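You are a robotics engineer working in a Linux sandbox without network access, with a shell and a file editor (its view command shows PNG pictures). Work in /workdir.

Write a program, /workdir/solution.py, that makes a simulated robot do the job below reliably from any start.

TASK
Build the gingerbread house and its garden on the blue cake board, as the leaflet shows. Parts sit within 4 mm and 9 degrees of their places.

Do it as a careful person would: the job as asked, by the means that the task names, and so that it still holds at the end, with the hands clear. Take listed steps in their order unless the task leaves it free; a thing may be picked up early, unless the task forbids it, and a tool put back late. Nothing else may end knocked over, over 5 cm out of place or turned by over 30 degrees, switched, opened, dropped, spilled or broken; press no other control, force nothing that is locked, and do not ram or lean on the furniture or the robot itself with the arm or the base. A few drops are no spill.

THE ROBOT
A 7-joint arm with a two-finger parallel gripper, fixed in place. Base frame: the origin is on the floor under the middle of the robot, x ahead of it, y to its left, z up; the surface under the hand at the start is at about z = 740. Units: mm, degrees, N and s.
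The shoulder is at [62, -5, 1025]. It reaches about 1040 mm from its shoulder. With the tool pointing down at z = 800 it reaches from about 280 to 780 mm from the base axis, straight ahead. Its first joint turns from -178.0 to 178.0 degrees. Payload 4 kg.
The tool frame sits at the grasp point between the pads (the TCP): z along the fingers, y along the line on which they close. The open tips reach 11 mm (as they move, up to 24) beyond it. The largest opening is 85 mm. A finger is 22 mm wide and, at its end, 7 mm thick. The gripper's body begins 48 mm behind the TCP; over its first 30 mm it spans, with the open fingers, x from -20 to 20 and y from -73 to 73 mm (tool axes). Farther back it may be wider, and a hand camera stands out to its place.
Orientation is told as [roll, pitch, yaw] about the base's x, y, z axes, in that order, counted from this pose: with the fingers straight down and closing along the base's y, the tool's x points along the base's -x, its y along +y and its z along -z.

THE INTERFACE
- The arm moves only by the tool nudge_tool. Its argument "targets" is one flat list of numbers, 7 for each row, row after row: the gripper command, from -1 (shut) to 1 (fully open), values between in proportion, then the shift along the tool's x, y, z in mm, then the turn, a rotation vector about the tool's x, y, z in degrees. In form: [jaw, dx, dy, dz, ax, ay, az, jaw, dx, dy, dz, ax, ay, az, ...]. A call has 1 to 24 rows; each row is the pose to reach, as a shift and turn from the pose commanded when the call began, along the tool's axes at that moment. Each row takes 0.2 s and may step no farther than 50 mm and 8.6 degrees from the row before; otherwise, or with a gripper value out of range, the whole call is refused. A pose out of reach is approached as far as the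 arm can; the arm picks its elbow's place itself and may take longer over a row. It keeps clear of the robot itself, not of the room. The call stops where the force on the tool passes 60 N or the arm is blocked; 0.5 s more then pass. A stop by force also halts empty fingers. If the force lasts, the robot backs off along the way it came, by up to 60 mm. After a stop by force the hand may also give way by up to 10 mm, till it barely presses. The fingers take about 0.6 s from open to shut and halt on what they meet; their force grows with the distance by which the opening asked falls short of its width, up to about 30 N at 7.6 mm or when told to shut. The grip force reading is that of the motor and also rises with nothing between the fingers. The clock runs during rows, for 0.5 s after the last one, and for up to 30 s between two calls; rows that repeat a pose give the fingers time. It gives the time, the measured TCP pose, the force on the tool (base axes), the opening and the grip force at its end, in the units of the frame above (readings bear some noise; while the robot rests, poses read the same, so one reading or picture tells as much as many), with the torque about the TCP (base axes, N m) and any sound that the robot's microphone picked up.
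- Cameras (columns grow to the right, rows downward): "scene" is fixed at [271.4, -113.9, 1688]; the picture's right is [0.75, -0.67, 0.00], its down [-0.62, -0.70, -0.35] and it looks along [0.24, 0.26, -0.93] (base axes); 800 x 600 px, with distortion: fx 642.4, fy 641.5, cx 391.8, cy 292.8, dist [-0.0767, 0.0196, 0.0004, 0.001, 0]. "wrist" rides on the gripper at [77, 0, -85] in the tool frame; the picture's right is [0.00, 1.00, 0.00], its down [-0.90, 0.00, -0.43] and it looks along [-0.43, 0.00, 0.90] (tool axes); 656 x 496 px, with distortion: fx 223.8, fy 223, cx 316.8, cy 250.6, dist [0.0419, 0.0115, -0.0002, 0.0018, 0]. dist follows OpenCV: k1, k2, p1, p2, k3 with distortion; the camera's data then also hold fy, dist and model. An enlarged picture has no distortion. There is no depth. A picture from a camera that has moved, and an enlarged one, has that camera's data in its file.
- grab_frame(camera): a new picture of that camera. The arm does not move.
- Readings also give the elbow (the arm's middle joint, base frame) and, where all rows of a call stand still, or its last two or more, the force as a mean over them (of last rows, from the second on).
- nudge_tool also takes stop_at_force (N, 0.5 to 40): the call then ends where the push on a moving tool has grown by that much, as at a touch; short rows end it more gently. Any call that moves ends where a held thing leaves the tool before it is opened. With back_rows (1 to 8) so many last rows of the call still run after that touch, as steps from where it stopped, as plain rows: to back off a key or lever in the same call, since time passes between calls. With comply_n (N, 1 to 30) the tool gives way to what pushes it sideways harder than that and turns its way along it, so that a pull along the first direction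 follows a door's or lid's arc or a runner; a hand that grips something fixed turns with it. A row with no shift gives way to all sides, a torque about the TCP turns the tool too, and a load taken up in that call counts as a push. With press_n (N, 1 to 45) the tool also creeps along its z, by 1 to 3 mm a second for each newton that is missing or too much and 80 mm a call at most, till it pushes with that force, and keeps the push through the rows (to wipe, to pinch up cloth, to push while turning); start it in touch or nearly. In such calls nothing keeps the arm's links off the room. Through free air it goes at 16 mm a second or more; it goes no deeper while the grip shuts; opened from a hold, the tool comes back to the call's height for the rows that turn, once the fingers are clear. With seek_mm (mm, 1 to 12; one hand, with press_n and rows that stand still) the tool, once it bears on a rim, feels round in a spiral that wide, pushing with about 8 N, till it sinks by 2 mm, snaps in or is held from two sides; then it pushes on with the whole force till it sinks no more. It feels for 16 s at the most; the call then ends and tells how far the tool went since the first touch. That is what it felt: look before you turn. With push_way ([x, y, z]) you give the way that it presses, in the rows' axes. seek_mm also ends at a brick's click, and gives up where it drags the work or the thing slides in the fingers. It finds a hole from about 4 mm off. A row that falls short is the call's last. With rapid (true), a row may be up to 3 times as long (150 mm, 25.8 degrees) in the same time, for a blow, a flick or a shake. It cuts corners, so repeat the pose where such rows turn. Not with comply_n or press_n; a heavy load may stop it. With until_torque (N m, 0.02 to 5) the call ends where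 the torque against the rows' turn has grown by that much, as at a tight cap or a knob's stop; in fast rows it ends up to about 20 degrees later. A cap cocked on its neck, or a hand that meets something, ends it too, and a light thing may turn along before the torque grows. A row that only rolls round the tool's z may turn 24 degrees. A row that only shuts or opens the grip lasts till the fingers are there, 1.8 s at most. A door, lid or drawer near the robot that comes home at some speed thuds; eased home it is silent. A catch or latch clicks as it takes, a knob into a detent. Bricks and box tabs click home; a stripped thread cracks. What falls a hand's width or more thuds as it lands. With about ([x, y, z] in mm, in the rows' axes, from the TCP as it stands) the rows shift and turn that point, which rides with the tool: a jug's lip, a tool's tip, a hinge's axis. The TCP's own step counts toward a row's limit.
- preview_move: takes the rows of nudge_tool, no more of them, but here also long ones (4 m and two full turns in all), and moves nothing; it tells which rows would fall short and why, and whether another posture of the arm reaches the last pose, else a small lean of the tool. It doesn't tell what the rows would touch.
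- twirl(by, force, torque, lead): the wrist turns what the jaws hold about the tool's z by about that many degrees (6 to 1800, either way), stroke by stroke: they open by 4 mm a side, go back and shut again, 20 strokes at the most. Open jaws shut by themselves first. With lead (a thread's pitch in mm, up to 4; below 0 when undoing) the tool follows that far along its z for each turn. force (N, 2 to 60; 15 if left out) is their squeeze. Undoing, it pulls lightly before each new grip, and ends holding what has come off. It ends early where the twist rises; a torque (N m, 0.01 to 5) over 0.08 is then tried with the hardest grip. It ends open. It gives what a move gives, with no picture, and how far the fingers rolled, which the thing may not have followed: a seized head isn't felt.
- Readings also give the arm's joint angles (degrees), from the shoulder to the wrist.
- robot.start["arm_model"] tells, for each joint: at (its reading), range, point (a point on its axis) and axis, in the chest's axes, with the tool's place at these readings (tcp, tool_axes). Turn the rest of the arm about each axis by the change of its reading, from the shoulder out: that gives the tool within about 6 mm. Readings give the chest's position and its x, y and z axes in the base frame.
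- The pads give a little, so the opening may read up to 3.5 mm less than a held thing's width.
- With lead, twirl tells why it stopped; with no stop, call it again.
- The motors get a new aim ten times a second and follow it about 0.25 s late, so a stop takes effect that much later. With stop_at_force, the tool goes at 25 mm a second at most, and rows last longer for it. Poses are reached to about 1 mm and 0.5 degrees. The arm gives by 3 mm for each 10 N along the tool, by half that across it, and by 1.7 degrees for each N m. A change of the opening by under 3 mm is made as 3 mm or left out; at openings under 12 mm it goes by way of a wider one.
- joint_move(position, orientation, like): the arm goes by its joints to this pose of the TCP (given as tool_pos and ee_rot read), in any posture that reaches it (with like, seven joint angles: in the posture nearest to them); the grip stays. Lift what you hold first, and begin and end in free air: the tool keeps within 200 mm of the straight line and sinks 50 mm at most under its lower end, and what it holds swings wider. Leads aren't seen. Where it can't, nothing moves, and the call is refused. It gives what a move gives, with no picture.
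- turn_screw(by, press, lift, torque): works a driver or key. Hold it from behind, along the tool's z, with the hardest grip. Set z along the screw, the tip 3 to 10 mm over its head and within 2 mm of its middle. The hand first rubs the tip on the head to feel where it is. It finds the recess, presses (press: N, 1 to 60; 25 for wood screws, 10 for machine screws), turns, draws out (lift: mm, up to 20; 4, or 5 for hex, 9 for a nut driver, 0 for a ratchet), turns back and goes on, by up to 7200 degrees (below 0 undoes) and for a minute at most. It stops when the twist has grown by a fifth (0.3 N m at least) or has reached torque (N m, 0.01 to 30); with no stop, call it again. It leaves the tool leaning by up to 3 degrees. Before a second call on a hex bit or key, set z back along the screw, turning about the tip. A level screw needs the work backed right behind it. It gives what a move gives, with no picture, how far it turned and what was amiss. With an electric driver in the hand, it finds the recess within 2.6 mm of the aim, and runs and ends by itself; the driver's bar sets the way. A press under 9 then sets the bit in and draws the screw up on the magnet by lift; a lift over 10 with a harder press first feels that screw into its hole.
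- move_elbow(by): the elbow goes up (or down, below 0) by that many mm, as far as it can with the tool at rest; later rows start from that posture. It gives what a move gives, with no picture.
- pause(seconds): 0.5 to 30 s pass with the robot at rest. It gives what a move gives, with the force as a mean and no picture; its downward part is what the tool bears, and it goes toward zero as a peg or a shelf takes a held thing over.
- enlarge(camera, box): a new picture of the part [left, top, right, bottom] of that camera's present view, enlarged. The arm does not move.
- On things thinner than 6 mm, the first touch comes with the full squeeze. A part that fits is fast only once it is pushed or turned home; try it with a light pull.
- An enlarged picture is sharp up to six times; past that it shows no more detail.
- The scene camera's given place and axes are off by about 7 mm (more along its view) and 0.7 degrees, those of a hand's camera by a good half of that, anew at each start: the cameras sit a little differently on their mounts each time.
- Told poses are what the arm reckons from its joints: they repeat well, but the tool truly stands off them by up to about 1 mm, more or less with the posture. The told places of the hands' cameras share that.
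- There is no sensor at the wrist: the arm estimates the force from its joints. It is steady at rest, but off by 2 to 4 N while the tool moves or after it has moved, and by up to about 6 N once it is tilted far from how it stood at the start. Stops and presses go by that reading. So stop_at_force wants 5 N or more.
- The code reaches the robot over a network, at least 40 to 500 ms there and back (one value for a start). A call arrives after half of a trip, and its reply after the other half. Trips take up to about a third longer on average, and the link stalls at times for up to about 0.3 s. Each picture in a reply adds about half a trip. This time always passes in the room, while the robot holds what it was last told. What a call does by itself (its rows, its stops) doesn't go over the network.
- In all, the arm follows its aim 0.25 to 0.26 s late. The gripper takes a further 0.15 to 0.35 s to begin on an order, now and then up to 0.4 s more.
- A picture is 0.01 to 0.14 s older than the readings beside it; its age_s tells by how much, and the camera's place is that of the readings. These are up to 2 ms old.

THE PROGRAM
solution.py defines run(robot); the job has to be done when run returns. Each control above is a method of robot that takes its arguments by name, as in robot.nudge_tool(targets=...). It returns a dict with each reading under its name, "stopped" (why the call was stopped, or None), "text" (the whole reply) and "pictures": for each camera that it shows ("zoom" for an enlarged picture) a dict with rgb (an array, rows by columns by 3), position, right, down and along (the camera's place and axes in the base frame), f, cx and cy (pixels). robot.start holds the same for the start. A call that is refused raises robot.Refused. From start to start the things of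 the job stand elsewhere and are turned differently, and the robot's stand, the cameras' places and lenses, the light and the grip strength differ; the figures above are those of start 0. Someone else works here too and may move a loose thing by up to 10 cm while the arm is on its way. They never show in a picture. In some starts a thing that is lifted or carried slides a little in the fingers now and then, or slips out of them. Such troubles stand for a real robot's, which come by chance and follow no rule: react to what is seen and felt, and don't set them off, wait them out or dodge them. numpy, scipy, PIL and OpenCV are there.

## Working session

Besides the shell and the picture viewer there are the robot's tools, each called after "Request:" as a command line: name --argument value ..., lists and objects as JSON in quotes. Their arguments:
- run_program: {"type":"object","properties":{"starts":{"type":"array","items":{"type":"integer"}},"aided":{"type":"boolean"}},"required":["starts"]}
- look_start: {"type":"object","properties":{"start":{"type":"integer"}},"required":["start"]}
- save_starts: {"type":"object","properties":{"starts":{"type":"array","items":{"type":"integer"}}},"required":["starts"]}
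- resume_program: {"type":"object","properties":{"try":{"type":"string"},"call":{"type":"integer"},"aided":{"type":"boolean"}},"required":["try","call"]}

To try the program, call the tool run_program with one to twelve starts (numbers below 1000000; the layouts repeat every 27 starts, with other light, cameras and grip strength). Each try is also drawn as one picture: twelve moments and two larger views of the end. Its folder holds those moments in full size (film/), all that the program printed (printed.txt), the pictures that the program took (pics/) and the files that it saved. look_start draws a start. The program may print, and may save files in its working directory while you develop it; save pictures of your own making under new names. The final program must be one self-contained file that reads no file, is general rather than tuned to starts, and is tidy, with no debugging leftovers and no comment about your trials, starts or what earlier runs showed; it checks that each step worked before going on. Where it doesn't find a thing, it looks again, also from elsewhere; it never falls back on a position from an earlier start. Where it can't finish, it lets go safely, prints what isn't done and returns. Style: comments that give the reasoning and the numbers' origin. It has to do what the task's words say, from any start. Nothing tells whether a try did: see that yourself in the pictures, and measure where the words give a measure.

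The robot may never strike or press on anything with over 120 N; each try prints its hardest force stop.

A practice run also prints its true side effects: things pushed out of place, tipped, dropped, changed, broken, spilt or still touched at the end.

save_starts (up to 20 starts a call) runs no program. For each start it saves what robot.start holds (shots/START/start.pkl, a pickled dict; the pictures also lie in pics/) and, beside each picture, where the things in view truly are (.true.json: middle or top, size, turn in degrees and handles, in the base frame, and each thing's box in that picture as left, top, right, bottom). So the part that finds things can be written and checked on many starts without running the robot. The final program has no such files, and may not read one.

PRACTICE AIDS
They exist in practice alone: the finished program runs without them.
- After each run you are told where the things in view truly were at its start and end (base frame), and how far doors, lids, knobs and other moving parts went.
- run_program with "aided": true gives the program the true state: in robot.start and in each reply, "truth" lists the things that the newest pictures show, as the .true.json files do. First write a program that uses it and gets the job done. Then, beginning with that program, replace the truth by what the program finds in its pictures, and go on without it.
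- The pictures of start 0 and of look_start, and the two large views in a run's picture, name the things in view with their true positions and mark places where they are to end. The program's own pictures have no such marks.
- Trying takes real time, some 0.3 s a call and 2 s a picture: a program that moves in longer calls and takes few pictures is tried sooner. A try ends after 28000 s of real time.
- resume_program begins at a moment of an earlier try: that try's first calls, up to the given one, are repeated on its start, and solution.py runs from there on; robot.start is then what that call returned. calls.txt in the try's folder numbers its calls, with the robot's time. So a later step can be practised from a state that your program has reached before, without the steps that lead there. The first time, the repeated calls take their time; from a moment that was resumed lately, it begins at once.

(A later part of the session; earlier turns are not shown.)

```bash
cd /workdir && cat src/d_arm.py src/e_parts.py
```

```text
from c_vision import *  # DEV

# ------------------------------------------------------------------ the arm

DOWN = pose(y=180)     # the tool's axes when its told orientation is zero


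class Setback(Exception):
    """A step didn't go as planned; the job can go on after another look."""


class Chain:
    """The arm's kinematics, from the model that the robot gives at the start."""

    def __init__(self, start):
        model = start["arm_model"]
        chest = np.eye(4)
        chest[:3, :3], chest[:3, 3] = np.transpose(start["chest axes"]), start["chest position"]
        self.at = np.radians(model["at"])
        # Some room is kept to each limit, as the robot picks its elbow's place itself.
        self.low, self.high = (np.radians(model["range"]) + np.radians([8, -8])).T
        self.axes, self.points = unit(np.array(model["axis"]) @ chest[:3, :3].T), apply(chest, model["point"])
        self.tool = np.eye(4)
        self.tool[:3, :3] = Rotation.from_matrix(chest[:3, :3] @ np.transpose(model["tool_axes"])).as_matrix()
        self.tool[:3, 3] = apply(chest, model["tcp"])
        self.shoulder = np.r_[self.points[0, :2], self.points[1, 2]]
        self.crossers = np.array([np.cross(np.eye(3), axis) for axis in self.axes])

    def forward(self, q):
        """For rows of joint angles: the tool's poses, and each joint's axis and a point on it."""
        R, t = np.tile(np.eye(3), (len(q), 1, 1)), np.zeros((len(q), 3))
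        axes, points = np.empty((2, len(q), 7, 3))
        for j, K in enumerate(self.crossers):
            axes[:, j], points[:, j] = R @ self.axes[j], R @ self.points[j] + t
            turn = (q[:, j] - self.at[j])[:, None, None]
            R = R @ (np.eye(3) + np.sin(turn) * K + (1 - np.cos(turn)) * (K @ K))
            t = points[:, j] - R @ self.points[j]
        T = np.tile(np.eye(4), (len(q), 1, 1))
        T[:, :3, :3], T[:, :3, 3] = R @ self.tool[:3, :3], R @ self.tool[:3, 3] + t
        return T, axes, points

    def stretch(self, T):
        """How far beyond its range each pose takes the wrist: within 728 mm of the
        shoulder (the straight arm has 735) and 250 mm clear of the robot's axis."""
        wrist = T[..., :3, 3] - WRIST_LENGTH * T[..., :3, 2]
        return np.maximum(np.linalg.norm(wrist - self.shoulder, axis=-1) - 728,
                          250 - np.linalg.norm(wrist[..., :2], axis=-1))

    def drawn_in(self, T):
        """The poses, moved level toward the robot as far as it takes to reach them easily."""
        wrist = T[..., :3, 3] - WRIST_LENGTH * T[..., :3, 2] - self.shoulder
        most = np.sqrt((715 ** 2 - wrist[..., 2:] ** 2).clip(0))
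        out = wrist * [1, 1, 0]
        return shifted(T, -unit(out) * (np.linalg.norm(out, axis=-1, keepdims=True) - most).clip(0))

    def solve(self, T, roll=150, slack=0):
        """Joint angles with the elbow up for each pose, and whether they reach it with
        the last joint within roll degrees of its middle and the wrist within slack of its range."""
        T = np.reshape(T, (-1, 4, 4))
        wrist = T[:, :3, 3] - WRIST_LENGTH * T[:, :3, 2] - self.shoulder
        q = np.tile(np.radians([0, 35, 0, 75, 0, 70, 0]), (len(T), 1))
        q[:, 0] = np.arctan2(wrist[:, 1], wrist[:, 0])
        for k in range(30):
            F, axes, points = self.forward(q)
            if k == 0:
                D = np.swapaxes(F[:, :3, :3], 1, 2) @ T[:, :3, :3]
                q[:, 6] = -np.arctan2(D[:, 1, 0] - D[:, 0, 1], D[:, 0, 0] + D[:, 1, 1])
                continue
            # 300 mm of shift weigh as much as a radian of turn.
            turn = Rotation.from_matrix(T[:, :3, :3] @ np.swapaxes(F[:, :3, :3], 1, 2)).as_rotvec()
            error = np.c_[(T[:, :3, 3] - F[:, :3, 3]) / 300, turn][..., None]
            J = np.concatenate([np.cross(axes, F[:, None, :3, 3] - points) / 300, axes], 2)
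            drift = np.zeros((len(T), 7, 1))
            drift[:, 2, 0] = -0.3 * q[:, 2] * (k < 22)
            Jt = np.swapaxes(J, 1, 2)
            step = (drift + J @ np.linalg.solve(Jt @ J + 1e-3 * np.eye(6), error - Jt @ drift))[..., 0]
            q += step * np.minimum(1, 0.4 / np.abs(step).max(1, keepdims=True).clip(1e-9))
            q[:, :6] = q[:, :6].clip(self.low[:6], self.high[:6])
            q[:, 6] = (q[:, 6] + np.pi) % (2 * np.pi) - np.pi
        reached = np.linalg.norm(error[..., 0], axis=1) * 300 < 1 + slack
        return q, reached & (np.abs(q[:, 6]) < np.radians(roll)) & (self.stretch(T) < slack)


class Arm:
    """The robot's controls, and what it last told of itself."""

    def __init__(self, robot):
        self.robot, self.chain = robot, Chain(robot.start)
        self.note(robot.start)
        self.asked = min(85.0, self.opening)
        self.lens = robot.start["pictures"]["wrist"]
        self.told_camera = inv(self.T) @ camera_pose(self.lens)
        self.mount, self.cast = np.eye(4), np.zeros(2)

    @property
    def camera(self):
        """The hand camera's true pose in the tool frame."""
        return self.told_camera @ self.mount

    def note(self, reply, aim=None):
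        """Keep the readings, and the commanded pose from which the next rows will count.

        The tool ends about 0.3 mm and 0.15 degrees off that pose, at random. Chasing this
        error only makes the arm hunt, so within three times as much the reading corrects
        the aim by a small share only. After a stop, the reading is all there is to go by.
        """
        roll, pitch, yaw = reply["ee_rot"]
        self.T = pose(reply["tool_pos"], roll, pitch, yaw) @ DOWN
        self.q = np.radians(reply["joint angles"])
        self.opening, self.squeeze = reply["opening"], reply["grasp_force"]
        self.stopped = reply.get("stopped")
        self.aim = self.T
        if aim is not None and not self.stopped:
            usual, kept = np.repeat([0.9, 0.45], 3), np.repeat([0.8, 0.93], 3)
            self.aim = self.T @ twist(untwist(inv(self.T) @ aim).clip(-usual, usual) * kept)
        log("   arm", reply, None if aim is None else untwist(inv(aim) @ self.T))  # DEV

    def call(self, control, **arguments):
        try:
            return getattr(self.robot, control)(**arguments)
        except self.robot.Refused as refusal:
            raise Setback(f"{control} was refused: {refusal}") from refusal

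    def send(self, poses, **options):
        rows = [[2 * self.asked / 85 - 1, *untwist(inv(self.aim) @ T)] for T in poses]
        self.note(self.call("nudge_tool", targets=np.ravel(rows).tolist(), **options), poses[-1])

    def follow(self, path, stride=40, **options):
        """Go through the poses in straight lines, at most stride mm and 7.5 degrees a row."""
        poses = [self.aim]
        for B in path:
            A = poses[-1]
            distance, turn = apart(A, B)
            rows = int(max(distance / stride, turn / 7.5)) + 1
            poses += [between(A, B, (k + 1) / rows) for k in range(rows)]
        # The first and last steps are halved, so as not to jolt what is held.
        poses[0] = between(poses[0], poses[1], 0.5)
        poses[-1:] = [between(poses[-2], poses[-1], 0.7), poses[-1], poses[-1]]
        for batch in np.array_split(poses, -(-len(poses) // 24)):
            self.send(batch, **options)
            if self.stopped:
                raise Setback(f"the arm was stopped: {self.stopped}")
            distance, turn = apart(self.T, batch[-1])
            if distance > 8 or turn > 1.5:
                raise Setback("the arm fell short of its aim")

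    def raise_elbow(self):
        """Over many moves the elbow drifts to one side, which uses up the joints' range."""
        if abs(np.degrees(self.q[2])) > 30:
            with contextlib.suppress(Setback):
                self.note(self.call("move_elbow", by=200), self.aim)

    def unwind(self, T):
        """If the arm is wound far from its plain posture, go to T by the joints to end in
        that posture. For free air only. If that is refused, the arm works as it is."""
        plain = self.chain.solve([self.T, T])[0]
        if np.degrees(np.abs(self.q - plain[0])[:6].max()) > 45:
            angles = Rotation.from_matrix((T @ DOWN)[:3, :3]).as_euler("xyz", degrees=True)
            with contextlib.suppress(Setback):
                self.note(self.call("joint_move", position=T[:3, 3].tolist(), orientation=angles.tolist(),
                                    like=np.degrees(plain[1]).tolist()))

    def jaw(self, opening):
        self.asked = float(np.clip(opening, 0, 85))
        self.send([self.aim])

    def pinch(self, width, shortfalls):
        """Close on a thing of this width with about 3 N; False if it isn't what was expected.

        Gingerbread snaps under the 20 N that come once the opening asked is over a millimetre
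        under its width, so the ask creeps down in steps. Changes of under 3 mm aren't made
        as asked, so each step starts from an opening 6 mm wider.
        """
        for short in shortfalls:
            self.jaw(width + 6)
            self.jaw(width - short)
            log("pinch", width, short, self.opening, self.squeeze)  # DEV
            if self.squeeze > (1.5 if short >= shortfalls[-2] else 2.3):
                return abs(self.opening - width) < 1.5 and self.squeeze < 20
            # A plate that stands askew to the pads is in effect thicker, and the next step would snap it.
            if width == THICK and self.squeeze > 0.5 and self.opening > width + 0.4 and short > 0.5:
                return False
        return False

    def look(self, points, margin):
        """An enlarged hand picture of the part of the view that holds these points."""
        lens = self.lens
        p = apply(inv(self.T @ self.camera), points)
        p = p[:, :2] / p[:, 2:].clip(20)
        p *= 1 + lens["dist"][0] * np.sum(p ** 2, 1, keepdims=True).clip(0, 3)
        uv = p * lens["f"] + (lens["cx"], lens["cy"])
        size = np.array(lens["rgb"].shape[1::-1])
        low, high = (uv.min(0) - margin).clip(0, size), (uv.max(0) + margin).clip(0, size)
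        half = size / 2 * np.clip(((high - low) / size).max(), 1 / 5, 1)
        middle = ((low + high) / 2).clip(half, size - half)
        box = np.r_[middle - half, middle + half].round().astype(int)
        picture = self.call("enlarge", camera="wrist", box=box.tolist())["pictures"]["zoom"]
        view = View(picture, camera_pose(picture) @ self.mount, self.cast)
        record(view, picture, self)  # DEV
        return view
from d_arm import *  # DEV

# ------------------------------------------------------------------ the parts and the ways to hold them

# What the pads close on. steps tells by how much the opening asked falls short of the width,
# one try after the other: the pads' give keeps the force near 3 N from about 0.7 mm to 1.3 mm
# on a plate, and to 1.8 mm on thicker things. play is how far the part may turn in the fingers
# about the tool's x, y and z.
Contact = collections.namedtuple("Contact", "steps play")
FACES = Contact((0.1, 0.4, 0.55, 0.7, 0.85, 1.0, 1.15), (0.3, 2, 0.3))
ENDS = Contact((0.0, 0.4, 0.8, 1.1, 1.4, 1.7, 2.0, 2.3, 2.6), (1, 4, 1))
BLOCK = Contact((1.0, 1.3, 1.6, 1.9, 2.2), (0.5, 3, 0.5))
KNOB = Contact(BLOCK.steps, (1, 3, 3))
BALL = Contact((2.0, 2.5, 3.0), (3, 4, 3))      # boiled sugar takes a firmer grip


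class Grip:
    """The tool's pose in a part's frame, the width between the pads, and how much to avoid it."""

    def __init__(self, T, width, contact, cost, touch, spare):
        self.T, self.width, self.contact, self.cost = T, width, contact, cost
        self.wide = min(85, round(width + spare))     # the opening on the way in and out
        self.pivot = shifted(np.eye(4), touch)        # the middle of the contact, in the tool frame


def grips(point, closing, width, contact, tilts, bites, offsets=(0,), cost=0.0, way=-Z, spare=11):
    """Grips on a point, closing along an axis. The tool comes along way, tilted about that
    axis; its tips reach bite past the point, with the pads shifted sideways by offset."""
    found = []
    for y, tilt in itertools.product((closing, -closing), tilts):
        z = np.cos(np.radians(tilt)) * way + np.sin(np.radians(tilt)) * np.cross(y, way)
        axes = np.c_[np.cross(y, z), y, z]
        for bite, offset in itertools.product(bites, offsets):
            T, touch = np.eye(4), np.array([-offset, 0, tip(width) - bite])
            T[:3, :3], T[:3, 3] = axes, point - axes @ touch
            extra = (min(abs(tilt), 70) / 60) ** 2 + 0.3 * (bites[0] - bite) + 0.1 * abs(offset)
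            found.append(Grip(T, width, contact, cost + extra, touch, spare))
    return found


def level_axes(step):
    return [pose(z=yaw)[:3, 0] for yaw in range(0, 180, step)]


def either_way(*tilts):
    return sorted({*tilts, *(-t for t in tilts)})


class Kind:
    """What like parts share.

    stances are the ways it can rest on a level surface (poses over that surface), flips the
    turns that leave it looking the same, and stages the heights over its place at which it
    is looked at on the way down.
    """

    def __init__(self, solid, ways_to_hold, stances, stages, turn=180):
        self.solid, self.grips, self.stances, self.stages = solid, ways_to_hold, stances, stages
        self.colour = solid.shapes[0].colour
        self.flips = np.array([pose(z=yaw) for yaw in range(0, 360, turn)])
        self.round, self.flat = turn < 90, solid.high[1] < THICK

    def plain(self, T):
        """The same pose, but for a round part turned about its stick till its y is level."""
        return T @ pose(z=np.degrees(np.arctan2(T[2, 1], T[2, 0]))) if self.round else T

    def error(self, T, goal):
        """The distance and the turn from a pose to a goal, whichever way round the part is."""
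        distance = np.linalg.norm(apply(T, self.solid.middle) - apply(goal, self.solid.middle))
        if self.round:
            return distance, angle(T[:3, 2], goal[:3, 2])
        return distance, min(apart(T, goal @ flip)[1] for flip in self.flips)


def plate_kind(solid, height, bites, across=None, stages=(28, 15)):
    """A plate is held by its faces at this height. Where that can't be done, it is held by
    its ends: across gives the height and the width there. The last stage clears the rails
    (9.5 mm high) or the parts between which it goes down."""
    held = grips(height * Z, Y, THICK, FACES, either_way(0, 15, 30, 45, 55, 65), bites)
    if across:
        # Lying, it is only 7 mm high: slanted pads take it with their lower corners.
        ends = (across[0] * Z, X, across[1], ENDS)
        held += grips(*ends, either_way(0, 12, 24), [7, 5], cost=2.5)
        held += grips(*ends, either_way(35, 45, 55), [3, 2], [-8, 8], cost=2.5)
        held += grips(*ends, either_way(90), [1.8], cost=2.5)
    return Kind(solid, held, [np.eye(4), pose((0, 0, THICK / 2), x=90)], stages)


@lru_cache(maxsize=None)
def head_grips():
    """A lollipop's head can be held from any side but the stick's; in a tight spot, with
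    the pads off its middle and only 3 mm to spare on each side."""
    held = [g for axis in level_axes(15) for g in grips(0 * Z, axis, 22, BALL, [0], [8])]
    for lean, around, roll in itertools.product((20, 35, 50, 80, 110), range(0, 360, 30), range(0, 180, 15)):
        _, closing, back = (pose(y=lean, z=around) @ pose(z=roll))[:3, :3].T
        head, cost = (0 * Z, closing, 22, BALL, [0]), (min(lean, 50) / 60) ** 2
        held += grips(*head, [8, 5], cost=cost, way=-back)
        held += grips(*head, [5], [0, -6, 6], cost + 2, -back, spare=6)
    return held


def lollipop_kind(colour):
    # Lying, it rests on its head and on the end of its stick.
    stances = [pose((0, 0, 11), y=90 - np.degrees(np.arcsin(9 / STICK)))]
    return Kind(lollipop(colour), head_grips(), stances, [34, 21], turn=15)


def chimney_kind():
    ways = (BLOCK, either_way(0, 20, 35, 45, 55, 70, 90, 135, 180), [8, 5], [0, -5, 5])
    held = grips(23 * Z, Y, 22, *ways) + grips(23 * Z, X, 32, *ways, cost=0.5)
    stances = [np.eye(4), pose((0, 0, 11), x=90), pose((0, 0, 16), y=90), pose((0, 0, 36.5), x=180)]
    return Kind(CHIMNEY, held, stances, [28, 15])


def roof_kind():
    ways = (KNOB, either_way(0, 15, 30), [7.5, 5.5, 3.5])
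    return Kind(ROOF, [g for axis in level_axes(30) for g in grips(17 * Z, axis, 17.7, *ways)], [np.eye(4)], [26, 13])


def cornerwise(half, play):
    """The two ways for a foot of this half width to pass the stop blocks (7.7 mm high) at the
    ends of its slot: first with one corner, 3 mm under their tops, and then with the other.
    Each corner goes by while the plate is shifted away from its block, which nearly doubles the play."""
    ways = []
    for side in (-1, 1):
        slope, shift = side * np.degrees(np.arcsin(2.75 / half)), 0.8 * side * play
        first, second = pose((-shift, 0, 7.5), y=slope), pose((shift, 0, 7.5), y=slope)
        ways.append([shifted(first, 6 * Z), first, first, second, second, pose((shift, 0, 3.5)), pose(3 * Z)])
    return ways


# A side piece has only 1.4 mm to spare at each gable, and a corner that caught on one would
# lever it over. Turned by 28 degrees it has 3.8 mm. It is turned back once it is 10 mm down
# between them, where a touch only nudges them apart.
SIDELONG = [[pose(83 * Z, z=turn), pose(52 * Z, z=turn), pose(52 * Z), pose(49 * Z)] for turn in (-28, 28)]


class Thing:
    """A solid with its pose, once found, and the thing that it rests on and moves with."""

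    def __init__(self, name, solid):
        self.name, self.solid, self.T, self.base = name, solid, None, None


class Part(Thing):
    """goal is its place on the board, and entries are the ways into that place, if it isn't
    straight down. It comes packed at rest on its holder. guides are the parts that it has to
    fit, follows tells along which of the board's axes, and last is where it was before it was missed."""

    def __init__(self, name, kind, goal, holder, rest, entries=()):
        super().__init__(name, kind.solid)
        self.kind, self.goal, self.holder, self.rest, self.entries = kind, goal, holder, rest, entries
        self.guides, self.follows, self.last = [], None, None


def kit(slotted, flat):
    """The parts in the leaflet's order."""
    window, door = (plate_kind(solid, 89, [12, 9]) for solid in (WINDOW, DOOR))
    side, roof = plate_kind(SIDE, 52, [11, 8], (31, 69), [98, 85]), roof_kind()
    forked = plate_kind(FORKED, 53, [11, 8], (28.4, 48.6))
    # The pads must stay above the forked half's prongs, which reach 66 mm.
    pointed = plate_kind(POINTED, 75, [6.5, 4], (28.4, 48.6), [80, 41])
    figure, fence = plate_kind(FIGURE, 54, [11, 8], (41.2, 50.2)), plate_kind(FENCE, 22, [8, 6], (19, 64.2))
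    # A roof lies on the slopes with its lower edge 1.2 mm short of the gables' hooks.
    eave = pose((GABLE[5][0], 0, GABLE[5][1]), y=PITCH) @ pose((-34.6 - 1.2, 0, 0))
    # The chimney's notch sits where the roofs' upper faces would meet.
    ridge = GABLE[6][1] + THICK / np.cos(np.radians(PITCH)) - 12.3
    head = pose((0, 0, STICK))
    parts = [
        Part("window gable", window, BACK, slotted, SLOTS[5], cornerwise(50.1, 2.6)),
        Part("door gable", door, FRONT, slotted, SLOTS[6], cornerwise(50.1, 2.6)),
        Part("left side piece", side, WALLS[0], slotted, SLOTS[0], SIDELONG),
        Part("right side piece", side, WALLS[1], slotted, SLOTS[1], SIDELONG),
        Part("left roof", roof, HOUSE @ pose(z=180) @ eave, flat, ROOF_RESTS[0]),
        Part("right roof", roof, HOUSE @ eave, flat, ROOF_RESTS[1]),
        Part("chimney", chimney_kind(), HOUSE @ pose((0, 0, ridge)), flat, pose((135, 0, 0), z=90)),
        Part("forked tree half", forked, TREE, slotted, SLOTS[3], cornerwise(29.1, 1.5)),
        Part("pointed tree half", pointed, TREE @ pose(z=90), slotted, SLOTS[4]),
        Part("red lollipop", lollipop_kind("red"), SOCKETS[0] @ head, flat, STICK_RESTS[0] @ head),
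        Part("yellow lollipop", lollipop_kind("yellow"), SOCKETS[1] @ head, flat, STICK_RESTS[1] @ head),
        Part("figure", figure, FIGURE_SLOT, slotted, SLOTS[2], cornerwise(18.9, 1.6)),
        Part("left fence", fence, FENCE_SLOTS[0], flat, FENCE_RESTS[0], cornerwise(32.1, 1.5)),
        Part("right fence", fence, FENCE_SLOTS[1], flat, FENCE_RESTS[1], cornerwise(32.1, 1.5)),
    ]
    for group, guides, follows in ((parts[2:4], parts[:2], Y), (parts[4:7], parts[:2], X), (parts[8:9], parts[7:8], X + Y)):
        for part in group:
            part.guides, part.follows = guides, follows
    return parts
```

```bash
cd /workdir && cat src/f_bench.py src/h_planner.py
```

```text
from e_parts import *  # DEV

# ------------------------------------------------------------------ the bench and getting about on it

CLUTTER = 800.0    # the cloths and boxes around the work reach about 60 mm above the table
MARGIN = 12.0      # kept to everything on the way from place to place
CLOSE = (3.5, 7.0)  # mm and degrees: the task's 4 and 9, less what a measurement may be off by


class Relief:
    """The height of whatever is within MARGIN of each spot around the robot."""

    CELL, REACH = 4.0, 1200.0

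    def __init__(self, things):
        heights = np.full((int(2 * self.REACH / self.CELL),) * 2, CLUTTER, np.float32)
        for solid, T in things:
            points = apply(T, solid.skin(3 if solid.radius < 200 else 10)[0])
            np.maximum.at(heights, self.cells(points), points[:, 2])
        size = 2 * int(MARGIN / self.CELL) + 1
        self.heights = cv2.dilate(heights, cv2.getStructuringElement(cv2.MORPH_ELLIPSE, (size, size)))

    def cells(self, points):
        k = ((points[..., :2] + self.REACH) / self.CELL).astype(int).clip(0, int(2 * self.REACH / self.CELL) - 1)
        return k[..., 0], k[..., 1]

    def lift(self, poses, points):
        """How far each pose has to go up for its points to clear everything."""
        p = apply(poses, points)
        return (self.heights[self.cells(p)] + MARGIN - p[..., 2]).max(-1)


def arch(needs):
    """The lowest heights, one for each need, that meet them all without a dip between."""
    heights = np.array(needs, float)
    for i, j in itertools.combinations(range(len(needs)), 2):
        heights[i:j + 1] = np.maximum(heights[i:j + 1], np.linspace(needs[i], needs[j], j - i + 1))
    return heights


class Bench:
    """Where everything is, and the ways for the hand between it."""

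    def __init__(self, arm):
        self.arm = arm
        self.board, self.leaflet = Thing("board", BOARD), Thing("leaflet", LEAFLET_ROOM)
        self.slotted, self.flat = Thing("slotted holder", SLOTTED), Thing("flat holder", FLAT)
        self.parts = kit(self.slotted, self.flat)
        self.things = [self.board, self.slotted, self.flat, self.leaflet, *self.parts]
        # The part in the fingers, the grip on it, and its pose in the tool frame: as it
        # was gripped and as it was last seen.
        self.held, self.grip, self.gripped, self.in_hand = None, None, None, None

    def around(self, *leaving):
        """The (solid, pose) pairs of the things that have been found, without these."""
        return [(t.solid, t.T) for t in self.things if t.T is not None and t not in (self.held, *leaving)]

    def screens(self, T):
        """What of the hand and its load would stand before the camera with the tool at T."""
        hand = [(fingers(round(max(self.arm.opening, 1))), T)]
        return hand + [(self.held.solid, T @ self.in_hand)] if self.held else hand

    def look(self, points, margin=10):
        view = self.arm.look(points, margin)
        view.screens = self.screens(view.T @ inv(self.arm.camera))
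        return view

    def move(self, thing, T):
        """Note a thing's new pose, and take along what rests on it."""
        for part in self.parts:
            if part.base is thing and part.T is not None:
                part.T = T @ inv(thing.T) @ part.T
        thing.T = T

    def in_place(self, part):
        if part is self.held or part.T is None:
            return False
        return np.all(np.less(part.kind.error(part.T, self.board.T @ part.goal), CLOSE))

    def relief(self):
        return Relief(self.around())

    def moving_points(self, opening=None):
        """The surface of the hand and of what it holds, in the tool frame."""
        points = hand_points(round(self.arm.asked if opening is None else opening))
        return np.r_[points, apply(self.in_hand, self.held.solid.skin(5)[0])] if self.held else points

    def route(self, A, joints, B):
        """Poses that lead up from A, over everything and down to B, or None.

        The tool turns as the joints would take it from their angles at A, which keeps the
        last joint within its range. The way bows toward the robot where that saves a climb,
        and is drawn in where the climb takes it out of reach.
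        """
        chain, points, relief = self.arm.chain, self.moving_points(), self.relief()
        q = np.r_[[joints], chain.solve(B)[0]]
        steps = int(max(np.linalg.norm(B[:2, 3] - A[:2, 3]) / 17, np.degrees(np.abs(q[1] - q[0]).max()) / 3.5)) + 1
        share = np.linspace(0, 1, 2 * (steps // 2) + 3)[:, None]
        level = chain.forward(q[0] + share * (q[1] - q[0]))[0]
        level[0], level[-1] = A, B
        line = A[:3, 3] + share * (B[:3, 3] - A[:3, 3])
        ways = []
        for bow in (0, 50, 100):
            poses = level.copy()
            poses[:, :3, 3] = line - unit(line * [1, 1, 0]) * bow * np.sin(np.pi * share)
            for _ in range(2):
                poses[1:-1] = chain.drawn_in(poses[1:-1])
                poses[:, 2, 3] = line[:, 2]
                poses[:, 2, 3] = arch(line[:, 2] + relief.lift(poses, points).clip(0))
            ways.append((poses[:, 2, 3].max() + bow / 2, poses[::2]))
        for _, poses in sorted(ways, key=lambda way: way[0]):
            # A repeated pose keeps the lagging arm from cutting a corner.
            rise = [poses[0]] * 2 if poses[0, 2, 3] > A[2, 3] + 1 else []
            fall = [poses[-1]] * 2 if poses[-1, 2, 3] > B[2, 3] + 1 else []
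            path = [*rise, *poses[1:-1], *fall, B]
            if chain.solve(path, roll=180, slack=5)[1].all():
                return path
        return None

    def way_to(self, T):
        """A route from here to T, if need be by way of a high pose near the robot."""
        arm = self.arm
        path = self.route(arm.T, arm.q, T)
        if path is None:
            bearing = np.degrees(np.arctan2(*(arm.T + T)[1::-1, 3]))
            via = pose(z=bearing) @ pose((450, 0, TABLE_TOP + 300), z=180) @ DOWN
            legs = self.route(arm.T, arm.q, via), self.route(via, arm.chain.solve(via)[0][0], T)
            path = [*legs[0], *legs[1]] if all(legs) else None
        return path

    def travel(self, T):
        path = self.way_to(T)
        if path is None:
            raise Setback("there is no clear way there")
        self.arm.follow(path, 45)
        self.arm.raise_elbow()

    def viewpoints(self, target, distance):
        """Clear, reachable tool poses that have the target this far from the camera, in the
        part of the picture that the fingers leave free."""
        poses = []
        for yaw, pitch, aside, up in itertools.product(range(0, 360, 20), (-20, 0, 20), (-25, 0, 25), (10, 25)):
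            T = pose(z=yaw) @ DOWN @ pose(y=pitch)
            C = T @ self.arm.camera
            poses.append(shifted(T, target - apply(C @ pose(x=up, y=aside), distance * Z)))
        poses = np.array(poses)
        poses = poses[(self.relief().lift(poses, self.moving_points()) < 0) & (self.arm.chain.stretch(poses) < -15)]
        q, reached = self.arm.chain.solve(poses) if len(poses) else (np.zeros((0, 7)), [])
        return poses[reached], q[reached]

    def tour(self, points, count, leaving=(), earlier=(), turning=False, face=None):
        """Look at these points from so many sides, each one well apart from those before.
        With turning, the tool's headings are well apart too. face is the normal of a
        plate, which tells little when seen edge on."""
        centre = (points.min(0) + points.max(0)) / 2
        distance = max(165.0, 1.3 * np.linalg.norm(points - centre, axis=1).max())
        options = [self.viewpoints(centre, distance + more) for more in (0, 70)]
        poses, q = (np.concatenate(c) for c in zip(*options))
        cameras = poses @ self.arm.camera
        ways = cameras[:, :3, 3] - centre
        own = np.linalg.norm(ways, axis=1) / 100 + ((angle(ways, Z) - 27) / 15) ** 2
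        if face is not None:
            own += ((0.6 - np.abs(unit(ways) @ face)).clip(0) / 0.15) ** 2
        probes = points[np.random.default_rng(0).permutation(len(points))[:40]]
        others, views = self.around(*leaving), []
        for _ in range(count):
            cost = own + 0.5 * np.abs(q - self.arm.q).max(1)
            for view in [*earlier, *views]:
                cost += ((45 - angle(ways, view.eye - centre)).clip(0) / 15) ** 2
                cost += turning * ((75 - angle(cameras[:, :3, 0], view.T[:3, 0])).clip(0) / 15) ** 2
            best = np.argsort(cost)[:25]
            for i in best:
                view = View(self.arm.lens, cameras[i], screens=self.screens(poses[i]))
                cost[i] += 8 * (1 - view.sees(probes, others).mean())
            for i in best[np.argsort(cost[best])][:8]:
                if self.way_to(poses[i]):
                    self.travel(poses[i])
                    views.append(self.look(points))
                    break
        if not views:
            raise Setback("there is no place to look from")
        return views
from g_finder import *  # DEV

# ------------------------------------------------------------------ choosing how to hold a part

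STANDOFF = pose((0, 0, -45))    # where the open hand waits, from the pose of a grip
STEEPEST = 67                   # beyond this tilt the wrist would come down on the table
REGRIP = 4                      # the cost of putting a part down for a new grip


def room(points, things):
    """How near each set of points comes to the table or the things, up to 5 mm."""
    gaps = [solid.distance(apply(inv(T), points), 5).min(-1) for solid, T in things]
    return np.min([points[..., 2].min(-1) - TABLE_TOP, *gaps], 0).clip(max=5)


def tightness(gap):
    """The cost of passing things by so many mm; poses are known to about one."""
    return np.where(gap > 1.2, ((5 - gap) / 2.5) ** 2, np.inf)


def lean(tools):
    return angle(tools[..., :3, 2], -Z)


class Move:
    """A grip, and where the part is to go with it: a pose in the frame of a base."""

    def __init__(self, grip, base, place):
        self.grip, self.base, self.place = grip, base, place


class Planner:
    """Weighs the grips that suit both ends of a move. Costs are plain numbers, about 1
    for each thing that is rather awkward, and infinite for what can't be done."""

    def __init__(self, bench):
        self.bench, self.arm = bench, bench.arm
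        self.failures = collections.Counter()

    def effort(self, tools, lift):
        """What it costs the arm to work at these poses, stand off from them and lift."""
        chain, tilt = self.arm.chain, lean(tools)
        # The camera should look down on the work, not along the table.
        glance = angle(apply(tools, [(0, 0, 40)])[:, 0] - (tools @ self.arm.camera)[:, :3, 3], -Z)
        cost = np.where(tilt < STEEPEST, (tilt / 50) ** 2 + ((glance - 35).clip(0) / 25) ** 2, np.inf)
        left = np.isfinite(cost)
        if left.any():
            poses = np.concatenate([shifted(tools[left], lift * Z), tools[left], tools[left] @ STANDOFF])
            q, reached = chain.solve(poses)
            bend, roll = np.degrees(q[:, 5:]).T
            # The arm is least exact when its elbow or its wrist is straight.
            strain = (1.5 + chain.stretch(poses) / 25).clip(0) ** 2 + (1.5 - np.abs(bend) / 12).clip(0) ** 2
            cost[left] += np.where(reached, strain + (roll / 150) ** 6, np.inf).reshape(3, -1).mean(0)
        return cost

    def crowding(self, part, T, grip):
        """What it costs to have the hand so near to things, with the part at T: open on its
        way in and out, and shut on its way up and down."""
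        bench, tool = self.bench, T @ grip.T
        others = bench.around(part)
        opened = [tool @ shifted(np.eye(4), share * STANDOFF[:3, 3]) for share in (0, 0.2, 0.45, 0.7, 1)]
        opened += [shifted(opened[-1], height * Z) for height in (20, 45, 80)]
        shut = [shifted(tool, height * Z) for height in (0, 10, 25, 50, 80)]
        hand = apply(np.array(opened), hand_points(grip.wide)).reshape(-1, 3)
        gap = min(room(hand, others + [(part.solid, T)]),
                  room(apply(np.array(shut), hand_points(round(grip.width))).reshape(-1, 3), others))
        # Off the board and the holders, nothing is known of what lies about.
        low = hand[(hand[:, 2] < CLUTTER) & (np.linalg.norm(hand - T[:3, 3], axis=1) > 50)]
        for slab in (bench.board, bench.slotted, bench.flat):
            low = low[np.any(np.abs(apply(inv(slab.T), low)[:, :2]) > slab.solid.high[:2] + 15, 1)]
        return tightness(gap) + (CLUTTER - low[:, 2].min(initial=CLUTTER)) / 15

    def holds(self, part, T):
        """The ways to take a part that rests at T, best first: for each the least that it can
        cost, the grip, and a function that works out the full cost, which is slow."""
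        ways = part.kind.grips
        ways = [g for g, tilt in zip(ways, lean(T @ np.array([g.T for g in ways]))) if tilt < STEEPEST]
        if not ways:
            return []
        # The finger tips alone rule out most grips in a tight spot. Shut, they may only touch the part.
        tools, own = T @ np.array([g.T for g in ways]), [(part.solid, T)]
        opened = apply(tools, [finger_tips(g.wide) for g in ways])
        shut = apply(np.array([g.T for g in ways]), [finger_tips(round(g.width)) for g in ways])
        tight = tightness(room(opened, self.bench.around(part) + own))
        tight[part.solid.distance(shut, 1).min(-1) < -1.2] = np.inf
        costs = np.array([g.cost + self.failures[part, g] for g in ways])
        best = np.argsort(costs + tight)[:500]
        costs[best] += self.effort(tools[best], 30)
        found = [(costs[i] + tight[i], ways[i], lru_cache(lambda i=i: costs[i] + self.crowding(part, T, ways[i])))
                 for i in best if np.isfinite(costs[i] + tight[i])]
        return sorted(found, key=lambda hold: hold[0])

    def choose(self, part, holds, base, place, limit):
        """The cheapest (cost, move) under a limit that takes a part to a place with one of the holds."""
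        places = place @ part.kind.flips
        ends, best = base.T @ places, (limit, None)
        # Each term can only add to the cost, so the slow ones are left out where it is too high already.
        for least, grip, full in holds:
            if least >= best[0] - 0.1:
                break
            if lean(ends @ grip.T).min() < STEEPEST and full() < best[0] - 0.1:
                costs = full() + self.effort(ends @ grip.T, part.kind.stages[0] + 5)
                for j in np.argsort(costs):
                    if costs[j] < best[0] - 0.1:
                        option = (costs[j] + self.crowding(part, ends[j], grip), Move(grip, base, places[j]))
                        best = min(best, option, key=lambda choice: choice[0])
        return best

    def stopovers(self, part):
        """Free places to put a part down, as (base, place): the holders' slots for a plate,
        and the middle of the flat holder in any stance in which the part doesn't topple."""
        bench, kind = self.bench, part.kind
        places = [(bench.slotted, S) for S in SLOTS] + [(bench.flat, S) for S in FENCE_RESTS] if kind.flat else []
        for S in spun(part.solid.middle * [1, 1, 0], [(10, 0, 0)], 45, kind.stances[1:] if kind.flat else kind.stances):
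            places.append((bench.flat, shifted(S, -apply(S, part.solid.skin(2)[0])[:, 2].min() * Z)))
        return [(base, S) for base, S in places if room(surface(part.solid, base.T @ S), bench.around(part, base)) > 4]

    def present_holds(self, part):
        return [(0.0, self.bench.grip, lambda: 0.0)] if self.bench.held else self.holds(part, part.T)

    def plan(self, part):
        """The next move for a part: to its place if one grip can do that, or else to a
        stopover from which another grip can."""
        board, holds = self.bench.board, self.present_holds(part)
        cost, move = self.choose(part, holds, board, part.goal, 40)
        for base, place in self.stopovers(part) if cost > 2 * REGRIP else []:
            there, first = self.choose(part, holds, base, place, cost - REGRIP)
            if first:
                onward = self.holds(part, base.T @ place)
                rest, second = self.choose(part, onward, board, part.goal, cost - REGRIP - there)
                if second:
                    cost, move = there + REGRIP + rest, first
        if move is None:
            raise Setback("no grip can take it there")
        _state["cost"] = cost  # DEV
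        log("plan", part.name, cost, move.base.name, "w", move.grip.width, "tilts", *[lean(T @ move.grip.T) for T in (part.T, move.base.T @ move.place)])  # DEV
        return move

    def aside(self, part):
        """The easiest move that takes a part out of the way."""
        holds, (cost, move) = self.present_holds(part), (40, None)
        for base, place in self.stopovers(part):
            cost, better = self.choose(part, holds, base, place, cost)
            move = better or move
        if move is None:
            raise Setback("there is nowhere to put it down")
        return move

    def entry(self, part, target):
        """The tool's poses along that way into the held part's place which suits the arm best."""
        bench, chain = self.bench, self.arm.chain

        def cost(tools):
            q, reached = chain.solve(tools, roll=165)
            hand = apply(tools, hand_points(round(bench.grip.width))).reshape(-1, 3)
            return not reached.all(), -min(room(hand, bench.around()), 3), np.abs(q[:, 5:] - [1.2, 0]).max(0).sum()

        return min((target @ np.array(way) @ inv(bench.in_hand) for way in part.entries), key=cost, default=[])
```

```bash
cd /workdir && cat src/g_finder.py
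```

```text
from f_bench import *  # DEV

# ------------------------------------------------------------------ finding things

GOOD = 0.55        # a right pose has over this share of its outline on the pictures' edges
ON_TABLE = (8, 8, 0.3, 0.03, 0.03, 3)     # the freedom of a slab that lies on the table

SLAB = Solid(BOARD.shapes[:1])
# For the first search: the board's top in a rim of table, and the foot of the leaflet on the table.
RIMMED_BOARD = Pattern(*[("blue", (-130, -117, 0), (130, 117, 0))] * 4,
                       *[("wood", (s * 132, -130, -13), (s * 145, 130, -13)) for s in (-1, 1)],
                       *[("wood", (-130, s * 120, -13), (130, s * 133, -13)) for s in (-1, 1)])
LEAFLET_FOOT = Pattern(*[("white", (s * 208, 1, 2), (s * x, 9, 18)) for s in (-1, 1) for x in (0, 170)],
                       *[("wood", (s * 210, -20, 0), (0, -2, 0)) for s in (-1, 1)],
                       *[("wood", (s * 214, -5, 0), (s * 245, 9, 18)) for s in (-1, 1)])


def bounds(solid, T, more=0.0):
    """The corners of a box around a solid."""
    return apply(T, list(itertools.product(*zip(solid.low - more, solid.high + more))))


def levelled(T, z):
    return pose((*T[:2, 3], z), z=heading(T))


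def surface(solid, T):
    return apply(T, solid.patches(200)[0])


def merit(found):
    """A fit's quality, less for one that rests on few points."""
    return found.quality * found.count / (found.count + 15)


def best_fit(solid, starts, views, freedom, others=(), reach=5.0):
    """The best of the fits from each of some poses."""
    fits = [fit(solid, T, views, freedom, others, reach, T @ pose(solid.middle)) for T in starts]
    return max(fits, key=merit, default=Fit(None))


def blue_patch(picture):
    """Where a picture shows a light blue patch as large as the board, or None."""
    view = View(picture, camera_pose(picture))
    cells = np.mgrid[-1000:1000:10, -1000:1000:10].transpose(1, 2, 0)
    uv = view.project(np.dstack([cells, np.full(cells.shape[:2], BOARD_TOP)]))
    # The floor and the clothes have blue in them too, but are darker than the picture's average.
    light = view.smooth(1.0)[..., 2] > np.median(view.rgb)
    blue = sample(view.colour("blue") * light, uv)
    share = cv2.blur(blue, (19, 19)) - 0.7 * cv2.blur(blue, (45, 45))
    best = np.unravel_index(share.argmax(), share.shape)
    return np.r_[cells[best], TABLE_TOP] if share[best] > 0.2 else None


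class Finder:
    """Finds the things on the bench and keeps the bench's account of them up to date."""

    def __init__(self, bench):
        self.bench, self.arm = bench, bench.arm

    def overview(self, spot):
        """Three wide pictures around a spot, from well above the leaflet's top."""
        reach = np.clip(np.hypot(*spot[:2]) - 220, 390, 520)
        bearing = np.degrees(np.arctan2(spot[1], spot[0]))
        first = -np.sign(np.degrees(self.arm.q[0]) - bearing) or 1
        views = []
        for turn in (-22, 0, 22):
            T = pose(z=bearing + first * turn) @ pose((reach, 0, TABLE_TOP + 360), z=180) @ DOWN @ pose(y=20)
            if self.bench.leaflet.T is None:
                # Till it is known where the leaflet stands, the hand has to stay above it.
                if self.arm.T[2, 3] < T[2, 3] - 10:
                    self.arm.follow([self.arm.chain.drawn_in(shifted(self.arm.T, Z * (T[2, 3] - self.arm.T[2, 3])))])
                self.arm.unwind(T)
            self.bench.travel(T)
            views.append(self.bench.look(apply(T @ self.arm.camera, [(-78, -100, 100), (78, 15, 100)]), 0))
        return views

    def spots_to_try(self):
        """Where the board may be: by the first pictures, by the scene camera once the arm
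        has moved, and at last all around the front of the robot."""
        for picture in self.arm.robot.start["pictures"].values():
            yield blue_patch(picture)
        for bearing in (0, 70, -70):
            yield apply(pose(z=bearing), 550 * X)
            yield blue_patch(self.arm.call("grab_frame", camera="scene")["pictures"]["scene"])

    def find_board(self, views, centre, reach):
        """The board's outline is the same turned by a half, and nearly so by a quarter;
        the icing rails tell which way round it lies."""
        clues = Clues(views)
        places = clues.spots("blue", grid(centre, reach, 15, [BOARD_TOP]), 50, 120)
        slabs = clues.hunt(RIMMED_BOARD, spun(0 * Z, places, 10), (10, 10, 0, 0, 0, 5), keep=1, count=400)
        starts = [T @ pose(z=turn) for T in slabs for turn in (0, 90, 180, 270)]
        found = best_fit(BOARD, starts, views, ON_TABLE, reach=10)
        log("board", found)  # DEV
        if found.quality > 0.4:
            self.bench.move(self.bench.board, levelled(found.T, BOARD_TOP))
        return found.quality > 0.4

    def packed(self, holder):
        """The parts that are still on a holder, as one solid in the holder's frame. The
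        small ones are left out, as they may have been knocked off."""
        parts = [p for p in self.bench.parts if p.base is holder and p.solid.radius > 36]
        return joined([(p.solid, p.rest) for p in parts]) if parts else None

    def survey(self):
        """Find everything, and learn how the hand camera sits on its mount."""
        bench, arm = self.bench, self.arm
        for thing in bench.things:
            thing.T = None
        arm.jaw(85)
        for spot in self.spots_to_try():
            if spot is not None:
                views = self.overview(spot)
                for view in views:
                    view.wobble = 2.0       # the camera's mount isn't known yet
                # The table fills most of these pictures.
                self.balance(views, np.concatenate([v.chroma()[::8, ::8].reshape(-1, 2) for v in views]), WOOD_CHROMA)
                if self.find_board(views, spot, 350):
                    break
        else:
            raise Setback("the board isn't to be seen")
        top = apply(bench.board.T, grid(0 * Z, 110, 8, [0]))
        self.balance(views, np.concatenate([sample(v.chroma(), v.project(top[v.sees(top)])) for v in views]), BLUE_CHROMA)
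        for part in bench.parts:
            part.base = part.holder
        self.find_leaflet(views)
        for holder in (bench.slotted, bench.flat):
            self.find_holder(holder, views)
        show("overview", views, bench.around(bench.leaflet) + [(LEAFLET, bench.leaflet.T)])  # DEV
        views += self.calibrate(views)
        self.find_leaflet(views[:3])
        # A holder that was partly out of the pictures may have been taken the wrong way round.
        for holder in (bench.slotted, bench.flat):
            views += bench.tour(apply(holder.T, grid(0 * Z, 1, 0.1, [0]) * [230, 110, 0]), 2, [holder])
            self.find_holder(holder, views)
        self.take_stock(views)

    def take_stock(self, views=None):
        """Check on everything from above, and look for what isn't where it was."""
        bench = self.bench
        if views is None:
            views = self.overview(bench.board.T[:3, 3])
            self.follow_board(views)
            for holder in (bench.slotted, bench.flat):
                self.follow_holder(holder, views)
        missing = []
        for part in bench.parts:
            if part is not bench.held and part.T is not None:
                found = self.refit(part, views)
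                if found.quality > GOOD:
                    part.T = found.T
                # Built parts hide and shade each other, so it takes more to call one of them gone.
                elif found.count > 15 and found.quality < (0.25 if part.base is bench.board else GOOD):
                    missing.append((part, found.quality))
        for part, _ in missing:
            part.last, part.T, part.base = part.T, None, None
        for part in bench.parts:
            if part is not bench.held and part.T is None:
                self.search(part, views, bench.board.T[:3, 3], 450)
        for part, quality in missing:
            if part.T is None and quality > 0.25:
                part.T = part.last
        show("stock", views, bench.around(bench.leaflet))  # DEV

    def follow_board(self, views):
        bench = self.bench
        found = fit(BOARD, bench.board.T, views, ON_TABLE, bench.around(bench.board, bench.leaflet), reach=5)
        log("board", found)  # DEV
        if found.quality > GOOD:
            bench.move(bench.board, levelled(found.T, BOARD_TOP))
        elif not self.find_board(views, bench.board.T[:3, 3], 200):
            raise Setback("the board isn't to be seen")

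    def follow_holder(self, holder, views):
        """A holder is much the colour of the table, so it is found by the parts on it."""
        bench, packed = self.bench, self.packed(holder)
        if packed is None:
            return
        found = fit(packed, holder.T, views, ON_TABLE, reach=8)
        if found.quality < 0.45:
            places = grid(apply(holder.T, packed.middle), 130, 8, [holder.T[2, 3] + packed.middle[2]])
            poses = spun(packed.middle, places, 6)
            poses = poses[angle(poses[:, :3, 0], holder.T[:3, 0]) < 50]
            clues = Clues(views, bench.around(*[p for p in bench.parts if p.base is holder]))
            starts = clues.hunt(packed, poses, (6, 6, 0, 0, 0, 3), keep=3, count=300)
            found = best_fit(packed, starts, views, ON_TABLE, reach=7)
        log(holder.name, found)  # DEV
        if found.quality > 0.45:
            bench.move(holder, levelled(found.T, TABLE_TOP + HOLDER_THICK))

    def find_leaflet(self, views):
        """It stands behind the board and faces the robot."""
        centre, clues = self.bench.board.T[:3, 3], Clues(views)
        poses = spun(0 * Z, grid(centre, 380, 12, [TABLE_TOP]), 6)
        back = poses[:, :3, 1]
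        poses = poses[(angle(back, poses[:, :3, 3] - centre) < 30) & (angle(back, centre * [1, 1, 0]) < 60)]
        self.bench.leaflet.T = clues.hunt(LEAFLET_FOOT, poses, (8, 8, 0, 0, 0, 3), keep=1, count=240)[0]

    def find_holder(self, holder, views):
        """The trees mark the slotted holder, and a roof's knob the flat one."""
        bench, level = self.bench, TABLE_TOP + HOLDER_THICK
        colour, anchor = ("green", (0, 0, 25)) if holder is bench.slotted else ("red", (-35, 0, 18))
        parts = [part for part in bench.parts if part.holder is holder]
        clues = Clues(views, bench.around(holder, *parts))
        places = clues.spots(colour, grid(bench.board.T[:3, 3], 450, 8, [level + anchor[2]]), 3, 2000)
        starts = clues.hunt(self.packed(holder), spun(anchor, places, 6), (8, 8, 0, 0, 0, 3), keep=3, count=300)
        found = best_fit(self.packed(holder), starts, views, ON_TABLE, reach=7)
        log(holder.name, found)  # DEV
        if found.quality < 0.3:
            raise Setback(f"the {holder.name} isn't to be seen")
        holder.T = levelled(found.T, level)
        for part in parts:
            part.T = holder.T @ part.rest

    def balance(self, views, shades, known):
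        """Take the camera's colour cast from the shades of a surface of known colour."""
        self.arm.cast = np.clip(self.arm.cast + np.median(shades, 0) - known, -0.25, 0.25)
        for view in views:
            view.cast = self.arm.cast
            view.forget()

    def calibrate(self, distant):
        """Solve for the board's pose and the camera's mount together, from four sides and
        from afar. The told mount is off by about 4 mm and 0.4 degrees. The rails are too
        much alike to be matched from that far off, so the bare slab comes first."""
        bench, arm = self.bench, self.arm
        views = bench.tour(surface(BOARD, bench.board.T), 4, [bench.board], turning=True) + distant
        for view in distant:
            view.wobble = 0.6
        for solid, reach in ((SLAB, 20), (SLAB, 6), (BOARD, 3), (BOARD, 1.5)):
            found = fit(solid, levelled(bench.board.T, BOARD_TOP), views, ON_TABLE, reach=reach, mount=(4, 4, 6, 0.5, 0.5, 0.5))
            log("calibrated", found, untwist(found.mount))  # DEV
            bench.board.T, arm.mount = found.T, arm.mount @ found.mount
            for view in views:
                view.T = view.T @ found.mount
        if found.quality < GOOD:
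            raise Setback("the board moved while it was being measured")
        return views[:-len(distant)]

    def refit(self, part, views, freedom=None):
        """The pose of a part that should be resting where it was last known. A wide scan can be
        led astray by shadows and a narrow one can fall short, so both are tried."""
        freedom = freedom or ((2, 2, 0.7, 3, 3, 3) if part.kind.round else (2, 2, 0.5, 0.6, 0.3, 1.5))
        others = self.bench.around(part, self.bench.leaflet)
        found = max((best_fit(part.solid, [part.T], views, freedom, others, reach) for reach in (2, 4)), key=merit)
        log("confirm", part.name, found)  # DEV
        return found

    def confirm(self, part, view, freedom=None, least=GOOD):
        found = self.refit(part, [view], freedom)
        if found.quality > least and found.count > 10:
            part.T = found.T
        return part.T is found.T

    def study(self, part, views=()):
        """Measure a part that may have tipped or shifted, from near by and from two sides, or
        from two more if those leave a doubt. views are any pictures of it that there are already."""
        bench, expected, views, settled = self.bench, part.T, list(views), 0
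        others, face = bench.around(part, bench.leaflet), expected[:3, 1] if part.kind.flat else None
        built = part.kind.error(expected, bench.board.T @ part.goal)[0] < 30
        for count in (2, 4):
            views += bench.tour(surface(part.solid, expected), count - len(views), [part], views, face=face)
            # On the board, it is measured against the board in each picture.
            for view in views[settled:] if built else []:
                found = self.fit_board(view, expected)
                if found.quality > GOOD:
                    view.shift(bench.board.T @ inv(found.T))
            settled = len(views)
            found = best_fit(part.solid, [expected], views, (3, 3, 3, 6, 6, 6), others, reach=5)
            log("study", part.name, found, true_off(part, found.T))  # DEV
            show("study " + part.name, views, [(part.solid, found.T)])  # DEV
            # A fit that stays where the part was left needs less support from the pictures.
            stayed = np.all(np.less(part.kind.error(found.T, expected), (2.5, 4)))
            part.T = part.kind.plain(found.T) if found.quality > (0.5 if stayed else 0.7) else None
            if part.T is not None or self.search(part, views, expected[:3, 3], 110):
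                return
            part.T = expected
        part.last, part.T = expected, None
        raise Setback("it isn't where it was")

    def seek(self, part):
        """Look from three more sides around where a lost part was last known to be."""
        centre = np.r_[part.last[:2, 3], TABLE_TOP]
        views = self.bench.tour(grid(centre, 160, 25, [BOARD_TOP + 10]), 3)
        if not self.search(part, views, centre, 250):
            raise Setback("it isn't to be seen")

    def fit_board(self, view, place):
        """The board as one view shows it, best known around a place on it."""
        bench = self.bench
        found = fit(BOARD, bench.board.T, [view], (2, 2, 0.2, 0.03, 0.03, 0.5), bench.around(bench.board, bench.leaflet),
                    reach=3, pivot=pose(place[:3, 3]))
        log("board", found)  # DEV
        return found

    def check_board(self, view, place):
        """Refine the board's pose around a place on it."""
        found = self.fit_board(view, place)
        if found.quality > GOOD:
            self.bench.move(self.bench.board, levelled(found.T, BOARD_TOP))
        return found.quality > GOOD

    def check_hold(self, view):
        """Measure how the held part sits in the fingers. If a side of it isn't where it
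        should be, it may have slid between the pads: then poses all around are tried."""
        bench, part, grip = self.bench, self.bench.held, self.bench.grip
        tool, others = view.T @ inv(self.arm.camera), bench.around(bench.leaflet)
        bare = copy.copy(view)
        bare.screens = view.screens[:1]

        def from_slide(x, z, turn, play):
            T = tool @ grip.pivot @ pose((x, 0, z), y=turn) @ inv(grip.pivot) @ bench.gripped
            return fit(part.solid, T, [bare], play, others, reach=4, pivot=tool @ grip.pivot)

        found = from_slide(0, 0, 0, (1, 0.5, 0.7, *grip.contact.play))
        log("hold", "q%.2f/%.2f n%d" % (found.quality, found.weakest, found.count), untwist(inv(tool @ grip.pivot) @ found.T @ grip.T @ grip.pivot), true_off(part, found.T))  # DEV
        if found.quality < 0.7 or found.weakest < 0.25:
            play = np.maximum((4, 0.5, 4, 0, 6, 0), (0, 0, 0, *grip.contact.play))
            slides = itertools.product((0, -5, 5), (0, 5), (0, -9, 9))
            slid = max((from_slide(*slide, play) for slide in slides), key=lambda f: 3 * merit(f) + f.weakest)
            log("slid?", "q%.2f/%.2f n%d" % (slid.quality, slid.weakest, slid.count), untwist(inv(tool @ grip.pivot) @ slid.T @ grip.T @ grip.pivot), true_off(part, slid.T))  # DEV
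            if slid.quality > 0.7 and 3 * merit(slid) + slid.weakest > 3 * merit(found) + found.weakest + 0.5:
                found, bench.gripped = slid, inv(tool) @ slid.T
        if found.quality > GOOD:
            bench.in_hand = inv(tool) @ found.T
        return found.quality > GOOD

    def search(self, part, views, centre, reach):
        """Look through the views for a part that may be lying anywhere within reach."""
        bench, kind = self.bench, part.kind
        others = bench.around(part, bench.leaflet)
        clues = Clues(views, bench.around(part), part.solid.radius)
        places = clues.spots(kind.colour, grid(centre, reach, 5, TABLE_TOP + np.arange(5, 80, 6)), 4, 400)
        if kind.round:
            # First the head, then the way its stick points.
            heads = clues.hunt(Solid(part.solid.shapes[:1]), spun(0 * Z, places, 360), (4, 4, 4, 0, 0, 0), keep=2)
            stances = [pose(y=lean) for lean in range(0, 140, 6)]
            starts = [T for H in heads
                      for T in clues.hunt(part.solid, spun(0 * Z, [H[:3, 3]], 6, stances), (1, 1, 1, 3, 3, 3), keep=2)]
        else:
            starts = clues.hunt(part.solid, spun(part.solid.middle, places, 20, kind.stances), (4, 4, 4, 6, 6, 10), keep=6)
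        fits = [best_fit(part.solid, [T], views, (4, 4, 4, 8, 8, 8), others, reach=4) for T in starts]
        for f in fits: log("  candidate", f)  # DEV
        # It can't be under the table, nor any higher than the things on it could hold it.
        fits = [f for f in fits if f.quality > GOOD and f.count > 20
                and -6 < surface(part.solid, f.T)[:, 2].min() - TABLE_TOP < 110]
        if fits:
            found = max(fits, key=merit)
            log("search", part.name, found, true_off(part, found.T))  # DEV
            part.T, part.base = kind.plain(found.T), None
        return bool(fits)
```

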